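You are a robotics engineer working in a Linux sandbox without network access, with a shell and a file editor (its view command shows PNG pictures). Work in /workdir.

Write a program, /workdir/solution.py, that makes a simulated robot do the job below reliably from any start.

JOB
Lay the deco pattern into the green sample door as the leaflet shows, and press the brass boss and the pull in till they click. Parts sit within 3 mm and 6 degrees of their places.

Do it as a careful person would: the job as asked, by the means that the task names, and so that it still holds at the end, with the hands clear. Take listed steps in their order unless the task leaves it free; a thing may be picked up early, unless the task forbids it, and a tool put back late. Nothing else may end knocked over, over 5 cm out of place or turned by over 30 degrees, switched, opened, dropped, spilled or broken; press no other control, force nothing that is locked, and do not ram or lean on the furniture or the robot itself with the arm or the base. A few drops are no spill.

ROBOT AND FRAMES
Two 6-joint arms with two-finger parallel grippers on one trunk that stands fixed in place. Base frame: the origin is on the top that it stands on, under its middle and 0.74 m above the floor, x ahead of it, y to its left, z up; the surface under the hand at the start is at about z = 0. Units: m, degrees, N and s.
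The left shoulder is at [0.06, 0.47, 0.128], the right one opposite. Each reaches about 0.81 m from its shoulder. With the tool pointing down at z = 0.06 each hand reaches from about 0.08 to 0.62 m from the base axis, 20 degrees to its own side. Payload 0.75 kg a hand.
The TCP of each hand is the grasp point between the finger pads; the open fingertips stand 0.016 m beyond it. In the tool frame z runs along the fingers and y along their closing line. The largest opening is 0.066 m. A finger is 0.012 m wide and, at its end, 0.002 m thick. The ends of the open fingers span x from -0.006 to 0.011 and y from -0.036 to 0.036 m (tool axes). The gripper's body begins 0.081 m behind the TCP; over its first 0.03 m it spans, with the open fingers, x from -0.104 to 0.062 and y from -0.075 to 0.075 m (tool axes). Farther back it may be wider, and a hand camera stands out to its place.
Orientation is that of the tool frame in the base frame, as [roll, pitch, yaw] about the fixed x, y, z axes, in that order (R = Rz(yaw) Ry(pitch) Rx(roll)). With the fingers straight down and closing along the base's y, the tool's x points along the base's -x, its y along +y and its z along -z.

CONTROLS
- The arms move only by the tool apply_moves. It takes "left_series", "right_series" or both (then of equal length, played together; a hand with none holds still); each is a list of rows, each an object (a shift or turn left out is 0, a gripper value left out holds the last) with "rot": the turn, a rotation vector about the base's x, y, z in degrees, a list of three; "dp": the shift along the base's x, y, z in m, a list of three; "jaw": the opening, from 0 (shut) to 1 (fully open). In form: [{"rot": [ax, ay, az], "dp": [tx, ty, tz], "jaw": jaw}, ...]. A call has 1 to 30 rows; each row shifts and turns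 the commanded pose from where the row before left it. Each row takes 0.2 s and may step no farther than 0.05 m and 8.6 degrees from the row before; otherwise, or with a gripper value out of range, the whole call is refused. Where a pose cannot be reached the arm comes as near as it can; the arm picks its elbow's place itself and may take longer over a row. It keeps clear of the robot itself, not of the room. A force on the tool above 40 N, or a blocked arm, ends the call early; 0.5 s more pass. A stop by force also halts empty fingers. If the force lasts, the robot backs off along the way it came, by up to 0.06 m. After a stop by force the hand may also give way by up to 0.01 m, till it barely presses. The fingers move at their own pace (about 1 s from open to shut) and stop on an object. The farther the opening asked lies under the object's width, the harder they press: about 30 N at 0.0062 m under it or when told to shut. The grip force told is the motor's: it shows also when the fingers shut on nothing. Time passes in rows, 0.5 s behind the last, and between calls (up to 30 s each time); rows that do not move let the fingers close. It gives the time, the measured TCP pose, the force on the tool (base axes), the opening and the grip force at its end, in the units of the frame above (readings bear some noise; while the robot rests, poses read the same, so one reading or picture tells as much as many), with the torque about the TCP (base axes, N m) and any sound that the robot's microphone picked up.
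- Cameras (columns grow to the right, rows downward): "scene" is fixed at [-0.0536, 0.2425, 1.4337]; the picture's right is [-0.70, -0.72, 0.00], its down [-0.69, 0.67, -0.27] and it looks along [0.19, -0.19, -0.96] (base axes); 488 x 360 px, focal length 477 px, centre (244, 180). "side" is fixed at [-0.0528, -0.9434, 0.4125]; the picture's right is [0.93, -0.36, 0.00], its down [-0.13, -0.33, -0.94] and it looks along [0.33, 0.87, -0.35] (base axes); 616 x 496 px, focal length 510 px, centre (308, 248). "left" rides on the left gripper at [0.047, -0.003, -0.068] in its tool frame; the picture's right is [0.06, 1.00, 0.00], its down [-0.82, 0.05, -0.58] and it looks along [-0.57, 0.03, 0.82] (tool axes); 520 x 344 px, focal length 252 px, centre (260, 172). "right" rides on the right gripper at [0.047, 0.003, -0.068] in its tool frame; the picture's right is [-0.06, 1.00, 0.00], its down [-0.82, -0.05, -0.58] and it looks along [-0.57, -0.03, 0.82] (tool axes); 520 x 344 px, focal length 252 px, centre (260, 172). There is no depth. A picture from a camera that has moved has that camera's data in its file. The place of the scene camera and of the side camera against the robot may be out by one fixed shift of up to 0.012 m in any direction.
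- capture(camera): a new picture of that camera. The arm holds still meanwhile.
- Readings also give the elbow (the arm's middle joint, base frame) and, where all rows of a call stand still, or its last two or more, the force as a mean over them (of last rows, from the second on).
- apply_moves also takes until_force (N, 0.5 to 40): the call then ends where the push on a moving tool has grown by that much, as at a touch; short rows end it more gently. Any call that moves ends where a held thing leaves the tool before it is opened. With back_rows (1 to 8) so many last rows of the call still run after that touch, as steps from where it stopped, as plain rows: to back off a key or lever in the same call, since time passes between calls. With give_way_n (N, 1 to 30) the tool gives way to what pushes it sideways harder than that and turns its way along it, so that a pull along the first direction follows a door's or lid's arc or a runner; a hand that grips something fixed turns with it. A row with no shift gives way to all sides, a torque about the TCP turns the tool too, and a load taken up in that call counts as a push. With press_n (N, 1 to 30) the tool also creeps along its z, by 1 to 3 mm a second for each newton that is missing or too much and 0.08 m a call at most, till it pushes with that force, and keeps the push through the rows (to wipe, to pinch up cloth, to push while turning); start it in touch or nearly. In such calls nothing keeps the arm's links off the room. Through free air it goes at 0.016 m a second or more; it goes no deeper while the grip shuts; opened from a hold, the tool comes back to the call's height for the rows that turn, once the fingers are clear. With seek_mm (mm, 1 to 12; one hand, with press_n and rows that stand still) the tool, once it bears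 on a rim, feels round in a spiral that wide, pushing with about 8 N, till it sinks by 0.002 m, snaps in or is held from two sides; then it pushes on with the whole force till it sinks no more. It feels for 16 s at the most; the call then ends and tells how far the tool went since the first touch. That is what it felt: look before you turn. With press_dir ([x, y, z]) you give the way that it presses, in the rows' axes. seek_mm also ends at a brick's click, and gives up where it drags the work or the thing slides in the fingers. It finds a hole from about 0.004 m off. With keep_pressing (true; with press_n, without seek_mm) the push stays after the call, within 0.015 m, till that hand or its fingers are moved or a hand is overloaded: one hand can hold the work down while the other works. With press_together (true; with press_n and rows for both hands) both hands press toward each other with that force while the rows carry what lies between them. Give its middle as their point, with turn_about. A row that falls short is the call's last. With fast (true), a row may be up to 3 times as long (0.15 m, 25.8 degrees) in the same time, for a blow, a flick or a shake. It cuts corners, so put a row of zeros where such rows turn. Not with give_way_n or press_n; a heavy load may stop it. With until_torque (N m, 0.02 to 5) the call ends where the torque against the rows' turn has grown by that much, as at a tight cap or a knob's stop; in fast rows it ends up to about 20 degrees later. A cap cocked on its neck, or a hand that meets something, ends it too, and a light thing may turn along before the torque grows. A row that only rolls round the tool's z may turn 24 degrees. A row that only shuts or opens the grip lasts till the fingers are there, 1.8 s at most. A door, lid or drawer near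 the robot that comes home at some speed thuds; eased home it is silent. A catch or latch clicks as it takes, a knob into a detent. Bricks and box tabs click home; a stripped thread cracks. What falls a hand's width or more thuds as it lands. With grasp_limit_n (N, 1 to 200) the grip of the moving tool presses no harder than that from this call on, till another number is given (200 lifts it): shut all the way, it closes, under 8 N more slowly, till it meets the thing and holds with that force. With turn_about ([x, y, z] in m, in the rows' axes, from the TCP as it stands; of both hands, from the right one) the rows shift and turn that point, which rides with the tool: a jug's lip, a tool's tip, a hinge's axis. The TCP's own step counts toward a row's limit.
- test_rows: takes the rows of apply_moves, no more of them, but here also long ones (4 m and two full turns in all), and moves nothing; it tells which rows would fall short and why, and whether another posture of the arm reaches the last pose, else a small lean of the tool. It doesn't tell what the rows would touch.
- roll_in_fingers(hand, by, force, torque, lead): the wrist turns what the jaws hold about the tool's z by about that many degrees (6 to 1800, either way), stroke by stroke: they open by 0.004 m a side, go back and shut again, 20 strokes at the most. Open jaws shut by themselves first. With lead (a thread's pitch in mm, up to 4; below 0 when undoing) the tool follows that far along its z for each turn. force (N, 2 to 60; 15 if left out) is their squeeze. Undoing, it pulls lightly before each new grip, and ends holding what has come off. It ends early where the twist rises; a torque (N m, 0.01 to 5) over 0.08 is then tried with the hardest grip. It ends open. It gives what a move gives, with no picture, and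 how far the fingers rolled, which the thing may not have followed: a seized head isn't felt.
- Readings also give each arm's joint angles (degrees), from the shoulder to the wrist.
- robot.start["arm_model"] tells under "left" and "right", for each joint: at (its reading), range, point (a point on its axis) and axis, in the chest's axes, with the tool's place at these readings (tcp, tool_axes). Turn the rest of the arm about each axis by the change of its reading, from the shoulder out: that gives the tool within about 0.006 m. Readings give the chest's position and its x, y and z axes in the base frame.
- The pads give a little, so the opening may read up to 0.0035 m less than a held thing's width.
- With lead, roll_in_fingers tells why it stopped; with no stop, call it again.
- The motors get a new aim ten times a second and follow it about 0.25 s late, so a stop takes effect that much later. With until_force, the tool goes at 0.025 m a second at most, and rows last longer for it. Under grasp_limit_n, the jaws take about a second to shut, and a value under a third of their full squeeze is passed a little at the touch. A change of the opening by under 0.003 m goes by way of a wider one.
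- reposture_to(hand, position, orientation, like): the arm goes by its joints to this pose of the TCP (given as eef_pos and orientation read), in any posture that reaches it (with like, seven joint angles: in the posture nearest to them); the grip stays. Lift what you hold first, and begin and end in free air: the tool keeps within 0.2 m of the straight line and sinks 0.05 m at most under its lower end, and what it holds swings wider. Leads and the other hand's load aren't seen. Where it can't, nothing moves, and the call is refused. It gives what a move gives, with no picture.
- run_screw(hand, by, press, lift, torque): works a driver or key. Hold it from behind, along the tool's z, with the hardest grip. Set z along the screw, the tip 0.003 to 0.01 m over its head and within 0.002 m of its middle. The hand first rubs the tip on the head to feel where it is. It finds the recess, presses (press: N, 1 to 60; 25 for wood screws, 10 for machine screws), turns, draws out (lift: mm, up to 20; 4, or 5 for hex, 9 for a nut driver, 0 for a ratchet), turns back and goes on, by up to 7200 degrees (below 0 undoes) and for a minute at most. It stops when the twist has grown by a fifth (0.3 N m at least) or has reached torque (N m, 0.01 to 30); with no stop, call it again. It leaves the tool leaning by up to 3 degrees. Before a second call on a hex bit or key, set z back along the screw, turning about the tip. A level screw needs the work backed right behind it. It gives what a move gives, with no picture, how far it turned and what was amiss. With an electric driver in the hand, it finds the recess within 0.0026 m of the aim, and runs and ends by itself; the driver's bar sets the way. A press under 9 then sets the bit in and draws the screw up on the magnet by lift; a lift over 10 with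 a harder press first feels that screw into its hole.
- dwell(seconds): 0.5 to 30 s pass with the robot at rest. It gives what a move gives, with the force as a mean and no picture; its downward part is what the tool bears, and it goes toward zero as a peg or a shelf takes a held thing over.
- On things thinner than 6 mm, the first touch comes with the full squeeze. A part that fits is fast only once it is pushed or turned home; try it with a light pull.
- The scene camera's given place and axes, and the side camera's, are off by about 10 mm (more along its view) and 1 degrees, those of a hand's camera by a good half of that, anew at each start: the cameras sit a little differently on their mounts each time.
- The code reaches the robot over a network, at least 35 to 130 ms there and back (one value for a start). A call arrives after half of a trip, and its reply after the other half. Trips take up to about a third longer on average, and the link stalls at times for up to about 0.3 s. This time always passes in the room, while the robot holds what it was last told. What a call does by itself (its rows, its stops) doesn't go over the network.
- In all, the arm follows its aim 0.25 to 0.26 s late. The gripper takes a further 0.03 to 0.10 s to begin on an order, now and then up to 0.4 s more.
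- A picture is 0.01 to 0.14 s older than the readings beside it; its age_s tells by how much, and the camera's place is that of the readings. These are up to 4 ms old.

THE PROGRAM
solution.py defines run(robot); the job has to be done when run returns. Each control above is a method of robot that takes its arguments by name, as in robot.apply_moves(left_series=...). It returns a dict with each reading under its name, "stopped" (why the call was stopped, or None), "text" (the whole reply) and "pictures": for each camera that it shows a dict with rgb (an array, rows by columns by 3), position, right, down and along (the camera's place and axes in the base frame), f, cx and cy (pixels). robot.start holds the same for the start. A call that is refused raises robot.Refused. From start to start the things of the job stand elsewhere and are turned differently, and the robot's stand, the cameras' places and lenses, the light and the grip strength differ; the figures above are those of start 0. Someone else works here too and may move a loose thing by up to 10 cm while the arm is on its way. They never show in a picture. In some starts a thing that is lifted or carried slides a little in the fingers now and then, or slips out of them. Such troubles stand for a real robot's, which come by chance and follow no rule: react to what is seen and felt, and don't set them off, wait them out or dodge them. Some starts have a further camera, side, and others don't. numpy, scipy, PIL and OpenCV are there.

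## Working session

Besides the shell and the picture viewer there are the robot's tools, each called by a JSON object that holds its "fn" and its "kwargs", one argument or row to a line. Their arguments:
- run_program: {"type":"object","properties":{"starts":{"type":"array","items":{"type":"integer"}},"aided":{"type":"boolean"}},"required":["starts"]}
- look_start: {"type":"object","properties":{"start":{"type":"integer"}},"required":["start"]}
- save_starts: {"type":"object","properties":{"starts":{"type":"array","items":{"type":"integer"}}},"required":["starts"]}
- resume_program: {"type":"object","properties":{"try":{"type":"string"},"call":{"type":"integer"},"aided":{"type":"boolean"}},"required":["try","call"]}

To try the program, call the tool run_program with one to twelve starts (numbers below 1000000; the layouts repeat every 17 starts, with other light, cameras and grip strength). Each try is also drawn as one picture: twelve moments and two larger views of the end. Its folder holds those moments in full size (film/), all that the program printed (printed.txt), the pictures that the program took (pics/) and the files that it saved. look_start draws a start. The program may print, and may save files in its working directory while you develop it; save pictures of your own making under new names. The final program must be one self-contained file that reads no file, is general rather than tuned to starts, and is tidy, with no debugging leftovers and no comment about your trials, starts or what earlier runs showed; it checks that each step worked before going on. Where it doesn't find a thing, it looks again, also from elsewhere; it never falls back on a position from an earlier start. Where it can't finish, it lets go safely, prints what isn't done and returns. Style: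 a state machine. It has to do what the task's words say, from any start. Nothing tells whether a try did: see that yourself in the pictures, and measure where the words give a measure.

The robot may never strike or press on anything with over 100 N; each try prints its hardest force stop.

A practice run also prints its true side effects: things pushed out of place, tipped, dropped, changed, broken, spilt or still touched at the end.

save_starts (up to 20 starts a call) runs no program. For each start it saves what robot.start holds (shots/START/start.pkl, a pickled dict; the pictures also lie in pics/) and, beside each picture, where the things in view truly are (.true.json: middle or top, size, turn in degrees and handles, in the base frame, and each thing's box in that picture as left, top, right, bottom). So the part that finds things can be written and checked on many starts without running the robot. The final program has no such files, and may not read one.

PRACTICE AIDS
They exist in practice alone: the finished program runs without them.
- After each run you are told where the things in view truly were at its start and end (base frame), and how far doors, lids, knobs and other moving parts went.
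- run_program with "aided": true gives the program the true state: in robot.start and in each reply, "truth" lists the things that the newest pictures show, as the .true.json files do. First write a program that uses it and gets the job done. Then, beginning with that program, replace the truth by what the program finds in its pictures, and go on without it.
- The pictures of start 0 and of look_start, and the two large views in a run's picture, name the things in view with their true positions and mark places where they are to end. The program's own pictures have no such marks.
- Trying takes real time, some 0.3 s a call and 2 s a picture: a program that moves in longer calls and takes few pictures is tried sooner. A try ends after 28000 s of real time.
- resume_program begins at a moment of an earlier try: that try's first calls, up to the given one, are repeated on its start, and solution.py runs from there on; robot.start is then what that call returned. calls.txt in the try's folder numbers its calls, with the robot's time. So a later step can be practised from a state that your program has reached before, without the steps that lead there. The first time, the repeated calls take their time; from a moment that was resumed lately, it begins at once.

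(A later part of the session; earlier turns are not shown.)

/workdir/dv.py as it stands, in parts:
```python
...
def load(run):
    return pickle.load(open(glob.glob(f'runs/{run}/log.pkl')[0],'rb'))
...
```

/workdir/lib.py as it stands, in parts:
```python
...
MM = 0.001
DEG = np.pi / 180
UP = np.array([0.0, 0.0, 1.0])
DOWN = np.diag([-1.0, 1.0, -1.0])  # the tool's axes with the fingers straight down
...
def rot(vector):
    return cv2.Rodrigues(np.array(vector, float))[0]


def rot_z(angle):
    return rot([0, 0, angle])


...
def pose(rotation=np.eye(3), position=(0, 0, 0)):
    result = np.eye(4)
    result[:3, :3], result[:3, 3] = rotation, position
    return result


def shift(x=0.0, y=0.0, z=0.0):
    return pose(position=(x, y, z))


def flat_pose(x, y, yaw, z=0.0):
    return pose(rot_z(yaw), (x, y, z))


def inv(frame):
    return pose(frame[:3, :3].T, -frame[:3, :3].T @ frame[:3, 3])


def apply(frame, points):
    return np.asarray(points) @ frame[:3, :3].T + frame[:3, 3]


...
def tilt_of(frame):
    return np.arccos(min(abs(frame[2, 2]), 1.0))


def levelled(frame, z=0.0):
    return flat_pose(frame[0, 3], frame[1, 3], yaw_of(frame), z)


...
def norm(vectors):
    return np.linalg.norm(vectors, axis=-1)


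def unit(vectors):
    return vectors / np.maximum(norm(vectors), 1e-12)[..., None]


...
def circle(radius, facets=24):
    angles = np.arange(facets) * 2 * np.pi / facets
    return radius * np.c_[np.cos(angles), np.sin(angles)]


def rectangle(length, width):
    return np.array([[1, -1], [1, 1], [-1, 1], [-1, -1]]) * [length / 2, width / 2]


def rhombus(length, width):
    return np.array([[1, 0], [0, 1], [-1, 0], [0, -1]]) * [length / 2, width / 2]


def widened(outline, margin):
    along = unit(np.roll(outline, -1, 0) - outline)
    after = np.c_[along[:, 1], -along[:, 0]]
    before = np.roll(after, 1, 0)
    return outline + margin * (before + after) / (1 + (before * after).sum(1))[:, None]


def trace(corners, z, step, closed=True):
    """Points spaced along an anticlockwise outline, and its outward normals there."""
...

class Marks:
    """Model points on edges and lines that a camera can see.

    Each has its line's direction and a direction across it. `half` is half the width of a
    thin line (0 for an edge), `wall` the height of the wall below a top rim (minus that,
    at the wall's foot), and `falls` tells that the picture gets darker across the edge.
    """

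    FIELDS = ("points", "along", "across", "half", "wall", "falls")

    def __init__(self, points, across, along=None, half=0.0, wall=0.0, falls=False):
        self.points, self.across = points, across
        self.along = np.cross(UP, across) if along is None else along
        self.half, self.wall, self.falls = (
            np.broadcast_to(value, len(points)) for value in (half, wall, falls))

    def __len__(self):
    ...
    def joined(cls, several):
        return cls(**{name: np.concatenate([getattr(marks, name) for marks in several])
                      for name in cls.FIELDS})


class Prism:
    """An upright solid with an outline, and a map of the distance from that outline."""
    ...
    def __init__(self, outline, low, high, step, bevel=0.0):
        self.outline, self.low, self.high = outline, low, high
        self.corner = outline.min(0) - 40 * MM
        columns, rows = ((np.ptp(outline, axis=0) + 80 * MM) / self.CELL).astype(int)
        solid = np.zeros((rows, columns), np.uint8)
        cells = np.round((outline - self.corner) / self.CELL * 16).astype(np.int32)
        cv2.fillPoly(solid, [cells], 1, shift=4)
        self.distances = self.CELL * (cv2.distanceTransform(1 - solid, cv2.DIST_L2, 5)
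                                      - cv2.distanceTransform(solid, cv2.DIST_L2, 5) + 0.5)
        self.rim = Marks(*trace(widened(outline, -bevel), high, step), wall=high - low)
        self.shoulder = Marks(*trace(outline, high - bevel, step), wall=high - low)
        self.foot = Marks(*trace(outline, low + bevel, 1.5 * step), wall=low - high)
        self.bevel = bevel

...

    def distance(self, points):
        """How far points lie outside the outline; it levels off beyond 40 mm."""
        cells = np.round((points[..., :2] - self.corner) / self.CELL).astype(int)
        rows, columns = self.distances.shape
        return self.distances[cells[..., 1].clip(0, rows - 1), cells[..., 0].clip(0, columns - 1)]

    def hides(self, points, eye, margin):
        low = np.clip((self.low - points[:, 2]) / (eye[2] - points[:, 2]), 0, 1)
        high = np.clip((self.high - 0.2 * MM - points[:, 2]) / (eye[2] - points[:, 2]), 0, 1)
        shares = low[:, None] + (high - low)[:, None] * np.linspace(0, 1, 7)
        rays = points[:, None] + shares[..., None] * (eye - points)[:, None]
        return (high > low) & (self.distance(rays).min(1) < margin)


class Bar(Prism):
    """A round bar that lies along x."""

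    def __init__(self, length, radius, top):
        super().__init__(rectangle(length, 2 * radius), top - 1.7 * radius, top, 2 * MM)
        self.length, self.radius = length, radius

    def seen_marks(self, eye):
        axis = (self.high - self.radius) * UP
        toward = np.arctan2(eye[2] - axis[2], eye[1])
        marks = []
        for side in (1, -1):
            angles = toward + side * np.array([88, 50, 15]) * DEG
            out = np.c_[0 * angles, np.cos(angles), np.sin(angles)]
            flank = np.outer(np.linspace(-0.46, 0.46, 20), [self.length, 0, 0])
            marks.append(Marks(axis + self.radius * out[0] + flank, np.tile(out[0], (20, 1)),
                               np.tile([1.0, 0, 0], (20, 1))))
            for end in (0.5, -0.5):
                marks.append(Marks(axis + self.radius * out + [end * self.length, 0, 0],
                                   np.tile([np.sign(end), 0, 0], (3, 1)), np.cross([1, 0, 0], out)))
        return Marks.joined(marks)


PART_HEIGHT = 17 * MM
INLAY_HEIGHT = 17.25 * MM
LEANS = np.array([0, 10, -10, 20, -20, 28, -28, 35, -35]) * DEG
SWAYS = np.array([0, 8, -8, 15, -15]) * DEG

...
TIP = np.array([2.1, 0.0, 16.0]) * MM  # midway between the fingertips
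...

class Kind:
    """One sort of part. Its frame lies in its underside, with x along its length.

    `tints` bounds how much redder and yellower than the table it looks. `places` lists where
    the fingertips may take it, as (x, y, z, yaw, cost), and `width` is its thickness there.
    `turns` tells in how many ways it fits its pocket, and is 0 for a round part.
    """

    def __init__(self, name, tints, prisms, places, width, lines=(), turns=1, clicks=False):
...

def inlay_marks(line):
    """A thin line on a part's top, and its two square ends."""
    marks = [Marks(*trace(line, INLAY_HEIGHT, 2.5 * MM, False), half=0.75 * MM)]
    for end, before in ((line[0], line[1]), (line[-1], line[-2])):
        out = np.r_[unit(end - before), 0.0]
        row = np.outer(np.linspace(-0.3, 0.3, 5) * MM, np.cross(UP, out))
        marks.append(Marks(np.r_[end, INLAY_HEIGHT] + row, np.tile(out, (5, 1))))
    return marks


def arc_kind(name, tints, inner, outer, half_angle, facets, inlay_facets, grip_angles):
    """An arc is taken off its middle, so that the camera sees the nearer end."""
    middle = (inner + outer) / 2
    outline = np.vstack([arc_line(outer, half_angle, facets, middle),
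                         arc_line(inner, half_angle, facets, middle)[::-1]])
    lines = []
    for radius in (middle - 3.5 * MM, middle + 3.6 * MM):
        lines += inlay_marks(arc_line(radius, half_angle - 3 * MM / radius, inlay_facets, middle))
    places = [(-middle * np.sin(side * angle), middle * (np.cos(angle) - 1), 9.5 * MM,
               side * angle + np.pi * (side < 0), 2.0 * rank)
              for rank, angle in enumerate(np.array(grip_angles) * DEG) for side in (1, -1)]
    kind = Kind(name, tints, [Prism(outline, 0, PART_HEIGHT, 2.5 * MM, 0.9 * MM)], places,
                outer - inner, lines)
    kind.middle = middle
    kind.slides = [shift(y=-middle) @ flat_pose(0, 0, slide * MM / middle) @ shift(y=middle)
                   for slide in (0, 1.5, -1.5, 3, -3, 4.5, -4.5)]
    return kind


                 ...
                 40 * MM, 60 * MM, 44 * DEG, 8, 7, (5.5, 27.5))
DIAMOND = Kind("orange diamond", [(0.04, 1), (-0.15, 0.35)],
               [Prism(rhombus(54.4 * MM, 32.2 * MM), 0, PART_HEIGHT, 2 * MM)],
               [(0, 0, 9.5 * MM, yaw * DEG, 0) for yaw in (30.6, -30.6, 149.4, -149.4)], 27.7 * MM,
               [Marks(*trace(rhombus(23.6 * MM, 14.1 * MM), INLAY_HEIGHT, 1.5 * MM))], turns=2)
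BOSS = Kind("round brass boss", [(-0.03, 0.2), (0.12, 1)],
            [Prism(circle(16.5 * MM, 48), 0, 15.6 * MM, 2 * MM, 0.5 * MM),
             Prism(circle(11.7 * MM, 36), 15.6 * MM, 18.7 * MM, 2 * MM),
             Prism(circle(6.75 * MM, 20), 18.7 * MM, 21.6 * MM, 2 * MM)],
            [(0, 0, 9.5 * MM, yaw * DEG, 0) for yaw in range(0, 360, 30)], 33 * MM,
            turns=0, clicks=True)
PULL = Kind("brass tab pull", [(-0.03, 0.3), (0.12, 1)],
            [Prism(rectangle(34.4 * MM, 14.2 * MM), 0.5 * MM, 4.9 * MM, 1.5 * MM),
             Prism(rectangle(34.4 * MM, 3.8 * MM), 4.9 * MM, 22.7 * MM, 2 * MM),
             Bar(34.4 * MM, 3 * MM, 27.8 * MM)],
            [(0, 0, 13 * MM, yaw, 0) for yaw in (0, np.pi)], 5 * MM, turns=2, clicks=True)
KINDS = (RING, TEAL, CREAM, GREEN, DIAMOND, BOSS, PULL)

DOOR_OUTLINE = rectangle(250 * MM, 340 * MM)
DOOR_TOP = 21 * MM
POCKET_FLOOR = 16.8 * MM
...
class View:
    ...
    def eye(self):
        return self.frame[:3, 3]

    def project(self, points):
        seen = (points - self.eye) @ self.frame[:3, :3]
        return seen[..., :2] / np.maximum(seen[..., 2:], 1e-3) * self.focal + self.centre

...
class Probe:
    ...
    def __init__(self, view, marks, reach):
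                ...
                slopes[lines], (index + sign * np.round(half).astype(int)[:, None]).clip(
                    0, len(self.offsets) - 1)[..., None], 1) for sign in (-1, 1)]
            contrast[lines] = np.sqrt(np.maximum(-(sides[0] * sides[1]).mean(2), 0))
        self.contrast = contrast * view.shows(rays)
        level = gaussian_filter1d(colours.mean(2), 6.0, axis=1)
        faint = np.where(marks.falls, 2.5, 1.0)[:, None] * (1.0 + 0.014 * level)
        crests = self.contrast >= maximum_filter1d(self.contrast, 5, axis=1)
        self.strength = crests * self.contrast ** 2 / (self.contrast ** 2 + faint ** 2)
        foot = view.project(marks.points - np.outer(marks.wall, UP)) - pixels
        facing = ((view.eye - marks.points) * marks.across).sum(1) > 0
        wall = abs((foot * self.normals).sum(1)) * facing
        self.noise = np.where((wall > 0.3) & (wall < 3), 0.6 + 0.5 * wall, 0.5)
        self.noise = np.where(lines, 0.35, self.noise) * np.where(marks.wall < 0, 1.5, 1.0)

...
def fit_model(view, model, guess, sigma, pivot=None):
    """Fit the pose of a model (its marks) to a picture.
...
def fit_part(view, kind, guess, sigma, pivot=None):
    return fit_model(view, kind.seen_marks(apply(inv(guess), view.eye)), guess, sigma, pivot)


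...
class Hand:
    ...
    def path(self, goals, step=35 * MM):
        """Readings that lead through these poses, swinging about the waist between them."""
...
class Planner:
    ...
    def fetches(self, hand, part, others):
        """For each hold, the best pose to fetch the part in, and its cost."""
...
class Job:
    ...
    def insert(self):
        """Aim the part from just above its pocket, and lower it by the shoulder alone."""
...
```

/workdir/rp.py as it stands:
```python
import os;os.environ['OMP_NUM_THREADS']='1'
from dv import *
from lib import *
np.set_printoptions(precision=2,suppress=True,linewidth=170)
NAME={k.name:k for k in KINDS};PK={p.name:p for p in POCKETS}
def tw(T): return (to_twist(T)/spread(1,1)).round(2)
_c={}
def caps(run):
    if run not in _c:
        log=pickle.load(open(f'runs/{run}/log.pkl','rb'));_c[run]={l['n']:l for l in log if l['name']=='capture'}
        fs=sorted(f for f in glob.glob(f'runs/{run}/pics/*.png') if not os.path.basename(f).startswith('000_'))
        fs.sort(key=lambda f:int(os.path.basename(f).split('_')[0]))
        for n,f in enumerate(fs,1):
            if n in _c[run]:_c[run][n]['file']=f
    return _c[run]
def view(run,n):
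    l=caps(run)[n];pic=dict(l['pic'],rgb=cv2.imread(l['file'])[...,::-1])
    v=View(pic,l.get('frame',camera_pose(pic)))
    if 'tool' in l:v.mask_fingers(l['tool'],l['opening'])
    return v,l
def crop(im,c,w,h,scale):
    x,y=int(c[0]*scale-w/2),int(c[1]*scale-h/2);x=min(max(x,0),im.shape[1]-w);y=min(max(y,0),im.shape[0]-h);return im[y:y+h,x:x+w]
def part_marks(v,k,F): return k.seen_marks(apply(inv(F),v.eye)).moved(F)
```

View /workdir/start0/pics/000_side.png

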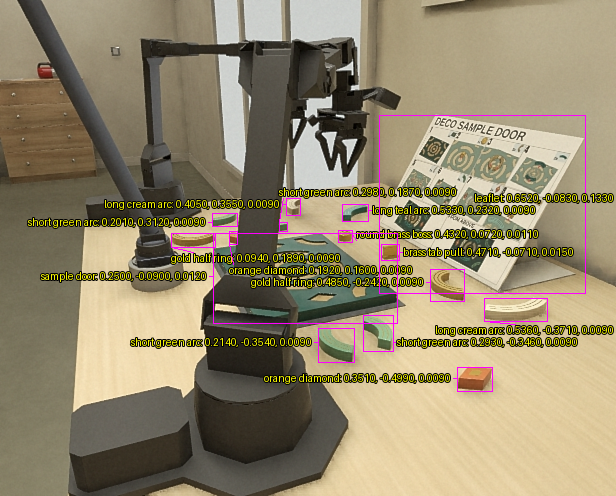

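```bash
cd /workdir && for s in 1 7 9; do echo == $s; awk '/=====.*pull/{f=1} f' runs/011_start$s/notes.txt | grep -v loose | cut -c1-170 | grep -B7 -A3 "pop" | head -14; done; python - <<'E'
from rp import *
for s,in ((1,),(7,),(9,)):
    log=pickle.load(open(f'runs/011_start{s}/log.pkl','rb'))
    i=[i for i,l in enumerate(log) if 'pop' in str(l['r'].get('heard'))][0]
    print('start',s)
    for j in range(i-6,i+2):
        l=log[j];r=l['r']
        if l['name']!='apply_moves':continue
        h='left' if 'left_series' in l['kw'] else 'right'
        print(j+1,l['state'],len(l['kw'][h+'_series']),l['kw'][h+'_series'][0].get('jaw'),np.array(r[h+'_eef_pos'])*1000,r[h+'_contact_force'],r[h+'_grip_width'],r.get('heard'))
E
```

```text
== 1
  p192 rel [-0.59 -1.21 -0.23  0.94 -0.42  9.93] off 0.43 drop 6.9 top 10.4 held [-0.1 -1.8 -0.5  0.4 -0.2  2.5] q [0.77, 0.78, 0.73] 416 tz 37.0
  p193 rel [ 0.03  1.36  0.19 -0.45 -0.67  3.41] off 0.87 drop 0.4 top 3.8 held [-0.3  0.1  0.2  1.2 -0.2  1.8] q [0.76, 0.81, 0.72] 371 tz 32.0
   ! 571 None ['heard: snap']
  wiggled
  p194 rel [ 0.33 -0.68 -0.51 -1.27 -0.22  3.91] off 1.60 drop 0.9 top 4.2 held [-0.3 -1.3 -0.5 -1.6 -0.4  4.8] q [0.73, 0.78, 0.73] 362 tz 31.0
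[press] call 572 t=844 cpu=105
[release] call 572 t=844 cpu=105
   ! 574 None ['heard: pop']
>> The brass tab pull (far edge) isn't in yet.
  p196 after [ 0.24  0.18 -1.32 -0.28  0.5   2.82] [1.   2.91] [0.78, 0.89] clicked False (array([413., -42.,  32.]), -91.0, 0)
[choose] call 578 t=851 cpu=106
== 7
  wiggled
  p313 rel [-0.61  7.83  0.87  0.78 -1.46  3.81] off 1.75 drop 0.9 top 6.2 held [ 0.1 20.4  0.1 -6.   0.2  5.2] q [0.71, 0.89, 0.62] 279 tz 32.0
   ! 988 None ['heard: snap']
  wiggled
  p314 rel [-0.24 -3.16  0.12  2.59 -2.36  3.62] off 3.43 drop 0.5 top 4.6 held [-0.1 13.2  0.6 -3.3  0.2  5. ] q [0.78, 0.83, 0.58] 280 tz 31.0
[press] call 989 t=1610 cpu=421
[release] call 989 t=1610 cpu=421
   ! 991 None ['heard: pop']
>> The brass tab pull (far edge) isn't in yet.
  p316 after [ 0.09  0.09 -2.39 -0.58  0.2   2.68] [1.26 2.72] [0.8, 0.92] clicked False (array([ 413., -143.,   32.]), -92.0, 0)
[choose] call 995 t=1616 cpu=421
== 9
  p163 rel [ 0.17  0.11 -0.02 -0.78  1.07 12.89] off 0.65 drop 9.9 top 12.9 held [ 0.1 -0.3  0.6 -1.5 -0.1  3. ] q [0.87, 0.9, 0.7] 364 tz 42.0
  p164 rel [-0.56 -2.38 -0.39  1.66  0.97  5.91] off 2.24 drop 2.8 top 6.7 held [ 0.  -2.   0.1 -0.7 -0.   3.4] q [0.87, 0.93, 0.71] 299 tz 35.0
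   ! 513 None ['heard: snap']
  wiggled
  p165 rel [-0.78 -1.16  0.11 -0.92  0.3   2.  ] off 1.19 drop -1.0 top 2.4 held [ 0.1 -1.9  0.2 -1.3  0.2  4.2] q [0.81, 0.71, 0.68] 277 tz 31.0
[press] call 514 t=726 cpu=100
[release] call 514 t=726 cpu=100
   ! 516 None ['heard: pop']
>> The brass tab pull (far edge) isn't in yet.
  p167 after [-0.31 -0.03 -1.31 -0.04 -0.1   2.38] [0.53 2.43] [0.77, 0.92] clicked False (array([ 413., -142.,   32.]), -91.0, 0)
[choose] call 520 t=732 cpu=100
start 1
569 insert 4 None [413.4 -40.2  50.1] [-2.9, -3.9, 8.0] 0.0035 None
571 insert 24 None [413.1 -38.7  48.4] [-2.8, -4.0, 4.3] 0.0035 snap
573 release 1 0.23484848484848483 [413.2 -38.7  48.5] [-1.5, -0.2, -0.3] 0.0154 None
574 release 6 None [408.3 -48.1  68.2] [0.0, 0.8, -1.7] 0.0154 pop
575 release 1 1.0 [408.9 -48.2  69. ] [2.1, 1.6, -1.8] 0.0659 None
start 7
986 insert 25 None [ 413.4 -137.5   50.4] [0.2, 1.8, 3.5] 0.0035 None
988 insert 29 None [ 415.2 -140.1   49.5] [5.1, 3.6, 1.0] 0.0035 snap
990 release 1 0.23484848484848483 [ 414.  -141.6   48.5] [1.1, 0.6, 0.7] 0.0154 None
991 release 6 None [ 408.7 -154.8   78.8] [0.4, 0.9, -2.6] 0.0154 pop
992 release 1 1.0 [ 408.8 -154.7   80.1] [2.1, 0.9, -2.2] 0.0661 None
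start 9
511 insert 4 None [ 415.  -145.6   48.8] [-3.7, -3.3, 13.9] 0.0036 None
513 insert 25 None [ 414.  -143.9   43.8] [-1.7, -1.7, 15.0] 0.0034 snap
515 release 1 0.23333333333333334 [ 414.1 -143.4   44. ] [1.5, 0.1, 0.4] 0.0154 None
516 release 5 None [ 408.3 -155.7   65.1] [0.0, 1.2, -2.5] 0.0154 pop
517 release 1 1.0 [ 409.5 -156.    66.5] [1.5, 0.6, -1.9] 0.066 None
```

```bash
cd /workdir && cp -r src /tmp/src_011 && python - <<'E'
import re
p='src/20_shapes.py';s=open(p).read()

a=s.index('class Marks:');b=s.index('    FIELDS =')
s=s[:a]+'''class Marks:
    """Model points on edges and lines that a camera can see.

    Each has its line's direction and a direction across it. `half` is half the width of a
    thin line (0 for an edge), `wall` the height of the wall behind a face's rim (minus that,
    at the wall's foot), and `falls` tells that the picture gets darker across the edge.
    """

'''+s[b:]

a=s.index('        self.rim = Marks(*trace(widened');b=s.index('    def distance(self, points):\n        """How far points lie outside')
s=s[:a]+'''        self.faces = []
        for z, out in ((high, 1), (low, -1)):
            rims = ((trace(widened(outline, -bevel), z, step), 1), (trace(outline, z - out * bevel, step), 1),
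                    (trace(outline, z - out * bevel, 1.5 * step), -1))
            self.faces.append([out * UP] + [
                Marks(points, normals, np.cross(out * UP, normals), wall=sign * (high - low))
                for (points, normals), sign in rims])
        self.rim = self.faces[0][1]

    def seen_marks(self, eye):
        """The rims that show; beyond a face, the bevel's outer edge instead of its inner one."""
        def facing(marks, slope=0.0):
            return ((eye - marks.points) * (marks.across + slope)).sum(1) > 0

        marks = []
        for out, rim, shoulder, foot in self.faces:
            if (eye - rim.points[0]) @ out > 0:
                marks += [rim[facing(rim) | ~facing(rim, out)],
                          shoulder[facing(shoulder, out) & ~facing(shoulder)]]
            else:
                marks.append(foot[facing(foot)])
        return Marks.joined(marks)

    def corner_marks(self, eye):
        """The walls' sharp corners, and the lines along which they turn out of sight."""
        along = unit(np.roll(self.outline, -1, 0) - self.outline)
        after = np.c_[along[:, 1], -along[:, 0]]
        before = np.roll(after, 1, 0)
        first, second = (((eye[:2] - self.outline) * side).sum(1) > 0 for side in (before, after))
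        shown = (first != second) | first & ((before * after).sum(1) < 0.7)
        heights = np.arange(self.low + 1.5 * MM, self.high - MM, 2 * MM)
        corners, across = (np.repeat(values[shown], len(heights), 0)
                           for values in (self.outline, unit(before + after)))
        return Marks(np.c_[corners, np.tile(heights, shown.sum())], np.insert(across, 2, 0, axis=1),
                     np.tile(UP, (len(corners), 1)))

'''+s[b:]

a=s.index('    def hides(self, points, eye, margin):\n        low');b=s.index('class Bar(')
s=s[:a]+'''    def hides(self, points, eye, margin):
        rays = eye - points
        slab = (np.array([self.low + 0.2 * MM, self.high - 0.2 * MM]) - points[:, 2:]) / (rays[:, 2:] + 1e-9)
        enters, leaves = np.sort(slab).T.clip(0, np.minimum(0.12 / norm(rays), 1))
        count = max(7, int(np.max((leaves - enters) * norm(rays), initial=0) / (5 * MM)))
        inside = points + np.linspace(enters, leaves, count)[..., None] * rays
        return (leaves > enters) & (self.distance(inside).min(0) < margin)


'''+s[b:]

a=s.index('class Kind:');b=s.index('def inlay_marks')
s=s[:a]+'''class Grips:
    """Ways to hold a part, as poses of the tool in the part's frame.

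    A place is the pose of the fingertips (z out of the part, y across it), the part's thickness
    there and a cost. In a hold the tool may lean about the closing line. To fetch the part it may
    also sway sideways: the shutting fingers set the part straight.
    """

    def __init__(self, places):
        ways = list(product(places, LEANS))
        self.fetches = np.array([[
            frame @ pose(rot([sway, 0, 0]) @ rot([0, lean, 0]) @ DOWN, 4 * MM * abs(lean) * UP) @ shift(*-TIP)
            for sway in SWAYS] for (frame, _, _), lean in ways])
        self.holds = self.fetches[:, 0]
        self.widths = np.array([width for (_, width, _), _ in ways])
        self.costs = np.array([cost + lean ** 2 * (4 if lean > 0 else 7) for (_, _, cost), lean in ways])


def turned_by(x=0.0, y=0.0, z=0.0):
    """A turn by degrees about z, then about y, then about x."""
    return pose(rot([x * DEG, 0, 0]) @ rot([0, y * DEG, 0]) @ rot_z(z * DEG))


class Kind:
    """One sort of part. Its frame lies in its underside, with x along its length.

    `tints` bounds how much redder and yellower than the table it looks. `places` tells where it
    may be taken when it lies face up, and `tumbles` how else it can come to lie. `turns` tells in
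    how many ways it fits its pocket, and is 0 for a round part.
    """

    def __init__(self, name, tints, prisms, places, tumbles, lines=(), turns=1, clicks=False):
        self.name, self.tints, self.prisms, self.lines = name, tints, prisms, lines
        self.turns, self.clicks = turns, clicks
        self.outline = prisms[0].outline
        self.slides = [np.eye(4)]  # small motions that hardly change how it looks
        self.height = prisms[-1].high
        self.corners = np.vstack([np.insert(prism.outline, 2, z, axis=1)
                                  for prism in prisms for z in (prism.low, prism.high)])
        self.radius = norm(self.corners[:, :2]).max()
        self.symmetries = np.array([flat_pose(0, 0, 2 * np.pi * way / (turns or 12))
                                    for way in range(turns or 12)])
        self.flip = shift(z=prisms[0].high) @ turned_by(y=180)
        self.rests = []  # the ways it can lie, each centred on a level surface
        for turn in (np.eye(4), *tumbles):
            low, high = apply(turn, self.corners).min(0), apply(turn, self.corners).max(0)
            self.rests.append(shift(*-(low + high)[:2] / 2, -low[2]) @ turn)
        self.grips = Grips(places)
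        self.odd_grips = Grips(list(self.odd_places(places)))

    def odd_places(self, places):
        """Where to take it when it isn't face up: from its underside, or by its two faces."""
        for frame, width, cost in places:
            yield self.flip @ frame, width, cost
            for side, way in product((90, -90), (0, 180)):
                yield (levelled(frame, self.height / 2) @ turned_by(x=side, z=way) @ shift(z=-MM),
                       self.height, cost)

    def distance(self, points):
        return self.prisms[0].distance(points)

    def hides(self, points, eye, margin):
        return np.any([prism.hides(points, eye, margin) for prism in self.prisms], axis=0)

    def seen_marks(self, eye, on_edge=False):
        marks = list(self.lines) if unit(eye - self.height * UP)[2] > 0.2 else []
        for prism in self.prisms:
            own = prism.seen_marks(eye)
            if on_edge and not isinstance(prism, Bar):
                own = Marks.joined([own, prism.corner_marks(eye)])
            hidden = [other.hides(own.points, eye, -0.6 * MM) for other in self.prisms
                      if other is not prism or not isinstance(prism, Bar)]
            marks.append(own[~np.any(hidden, axis=0)])
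        return Marks.joined(marks)

    def marks_at(self, frame, eye):
        """The marks, in its own frame, that it shows when it lies at a pose."""
        return self.seen_marks(apply(inv(frame), eye), tilt_of(frame) > 60 * DEG)


class Pull(Kind):
    def odd_places(self, places):
        """By its ends when it lies on its side, and by its blade when it stands on end."""
        for side, way in product((90, -90), (90, -90)):
            yield shift(z=8 * MM) @ turned_by(x=side, z=way), 34.4 * MM, 0
            yield shift(z=14 * MM) @ turned_by(y=side, z=way + 90) @ shift(z=10 * MM), 5 * MM, 0


'''+s[b:]

a=s.index('    places = [(-middle * np.sin');b=s.index('    kind.middle = middle')
s=s[:a]+'''    places = [(shift(y=-middle) @ turned_by(z=side * angle) @ shift(0, middle, GRIP_HEIGHT)
               @ turned_by(z=180 * (side < 0)), outer - inner, 2.0 * rank)
              for rank, angle in enumerate(grip_angles) for side in (1, -1)]
    kind = Kind(name, tints, [Prism(outline, 0, PART_HEIGHT, 2.5 * MM, 0.9 * MM)], places,
                [turned_by(y=180), turned_by(x=90), turned_by(x=-90)], lines)
'''+s[b:]

a=s.index('DIAMOND = Kind');b=s.index('KINDS = (')
s=s[:a]+'''DIAMOND = Kind("orange diamond", [(0.04, 1), (-0.15, 0.35)],
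               [Prism(rhombus(54.4 * MM, 32.2 * MM), 0, PART_HEIGHT, 2 * MM)],
               [(flat_pose(0, 0, yaw * DEG, GRIP_HEIGHT), 27.7 * MM, 0)
                for yaw in (30.6, -30.6, 149.4, -149.4)],
               [turned_by(y=180), turned_by(x=90, z=30.6), turned_by(x=-90, z=30.6)],
               [Marks(*trace(rhombus(23.6 * MM, 14.1 * MM), INLAY_HEIGHT, 1.5 * MM))], turns=2)
BOSS = Kind("round brass boss", [(-0.03, 0.2), (0.12, 1)],
            [Prism(circle(16.5 * MM, 48), 0, 15.6 * MM, 2 * MM, 0.5 * MM),
             Prism(circle(11.7 * MM, 36), 15.6 * MM, 18.7 * MM, 2 * MM),
             Prism(circle(6.75 * MM, 20), 18.7 * MM, 21.6 * MM, 2 * MM)],
            [(flat_pose(0, 0, yaw * DEG, GRIP_HEIGHT), 33 * MM, 0) for yaw in range(0, 360, 30)],
            [turned_by(y=180), turned_by(x=149), turned_by(x=90)], turns=0, clicks=True)
PULL = Pull("brass tab pull", [(-0.03, 0.3), (0.12, 1)],
            [Prism(rectangle(34.4 * MM, 14.2 * MM), 0.5 * MM, 4.9 * MM, 1.5 * MM),
             Prism(rectangle(34.4 * MM, 3.8 * MM), 4.9 * MM, 22.7 * MM, 2 * MM),
             Bar(34.4 * MM, 3 * MM, 27.8 * MM)],
            [(flat_pose(0, 0, yaw, 13 * MM), 5 * MM, 0) for yaw in (0, np.pi)],
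            [turned_by(x=102), turned_by(y=90)], turns=2, clicks=True)
'''+s[b:]
s=s.replace("INLAY_HEIGHT = 17.25 * MM\n","INLAY_HEIGHT = 17.25 * MM\nGRIP_HEIGHT = 9.5 * MM  # of the fingertips above a part's underside\n")
open(p,'w').write(s)

p='src/30_vision.py';s=open(p).read()
s=s.replace("foot = view.project(marks.points - np.outer(marks.wall, UP)) - pixels","foot = view.project(marks.points - marks.wall[:, None] * np.cross(marks.across, marks.along)) - pixels")
s=s.replace("fit_model(view, kind.seen_marks(apply(inv(guess), view.eye)), guess, sigma, pivot)","fit_model(view, kind.marks_at(guess, view.eye), guess, sigma, pivot)")
open(p,'w').write(s)
E
cp lib.py /tmp/lib_011.py; ./build.sh; cat > t33.py <<'E'
import sys;sys.path.insert(0,'/tmp')
from rp import *
import lib_011 as old,time
for k,o in zip(KINDS,old.KINDS):
    print(k.name,abs(k.grips.holds-o.holds).max(),abs(k.grips.fetches[:,[0,2,1,4,3]]-o.fetches).max(),len(k.odd_grips.holds),end=' ')
    for e in ([.05,.02,.1],[.12,0,.08],[0,-.15,.3]):
        e=np.array(e);print(len(k.seen_marks(e)),len(o.seen_marks(e)),end=' | ')
    t=time.time()
    for i in range(100):k.seen_marks(np.array([.05,.2,.03]),True)
    print((time.time()-t)*10,'ms')
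E
python t33.py
```

```text
gold half ring 1.6653345369377348e-16 2.220446049250313e-16 180 236 236 | 242 242 | 253 253 | 0.8579039573669434 ms
long teal arc 1.1102230246251565e-16 2.220446049250313e-16 180 235 235 | 225 225 | 232 232 | 0.7475614547729492 ms
long cream arc 1.1102230246251565e-16 2.220446049250313e-16 180 235 235 | 225 225 | 232 232 | 0.8247780799865723 ms
short green arc 1.942890293094024e-16 2.220446049250313e-16 180 171 171 | 166 166 | 171 171 | 0.7386207580566406 ms
orange diamond 0.0 1.1102230246251565e-16 180 111 111 | 122 122 | 122 122 | 0.7070112228393555 ms
round brass boss 0.0 2.220446049250313e-16 540 149 149 | 142 142 | 154 154 | 2.379777431488037 ms
brass tab pull 0.0 5.551115123125783e-17 72 128 128 | 120 120 | 115 115 | 2.4761104583740234 ms
```

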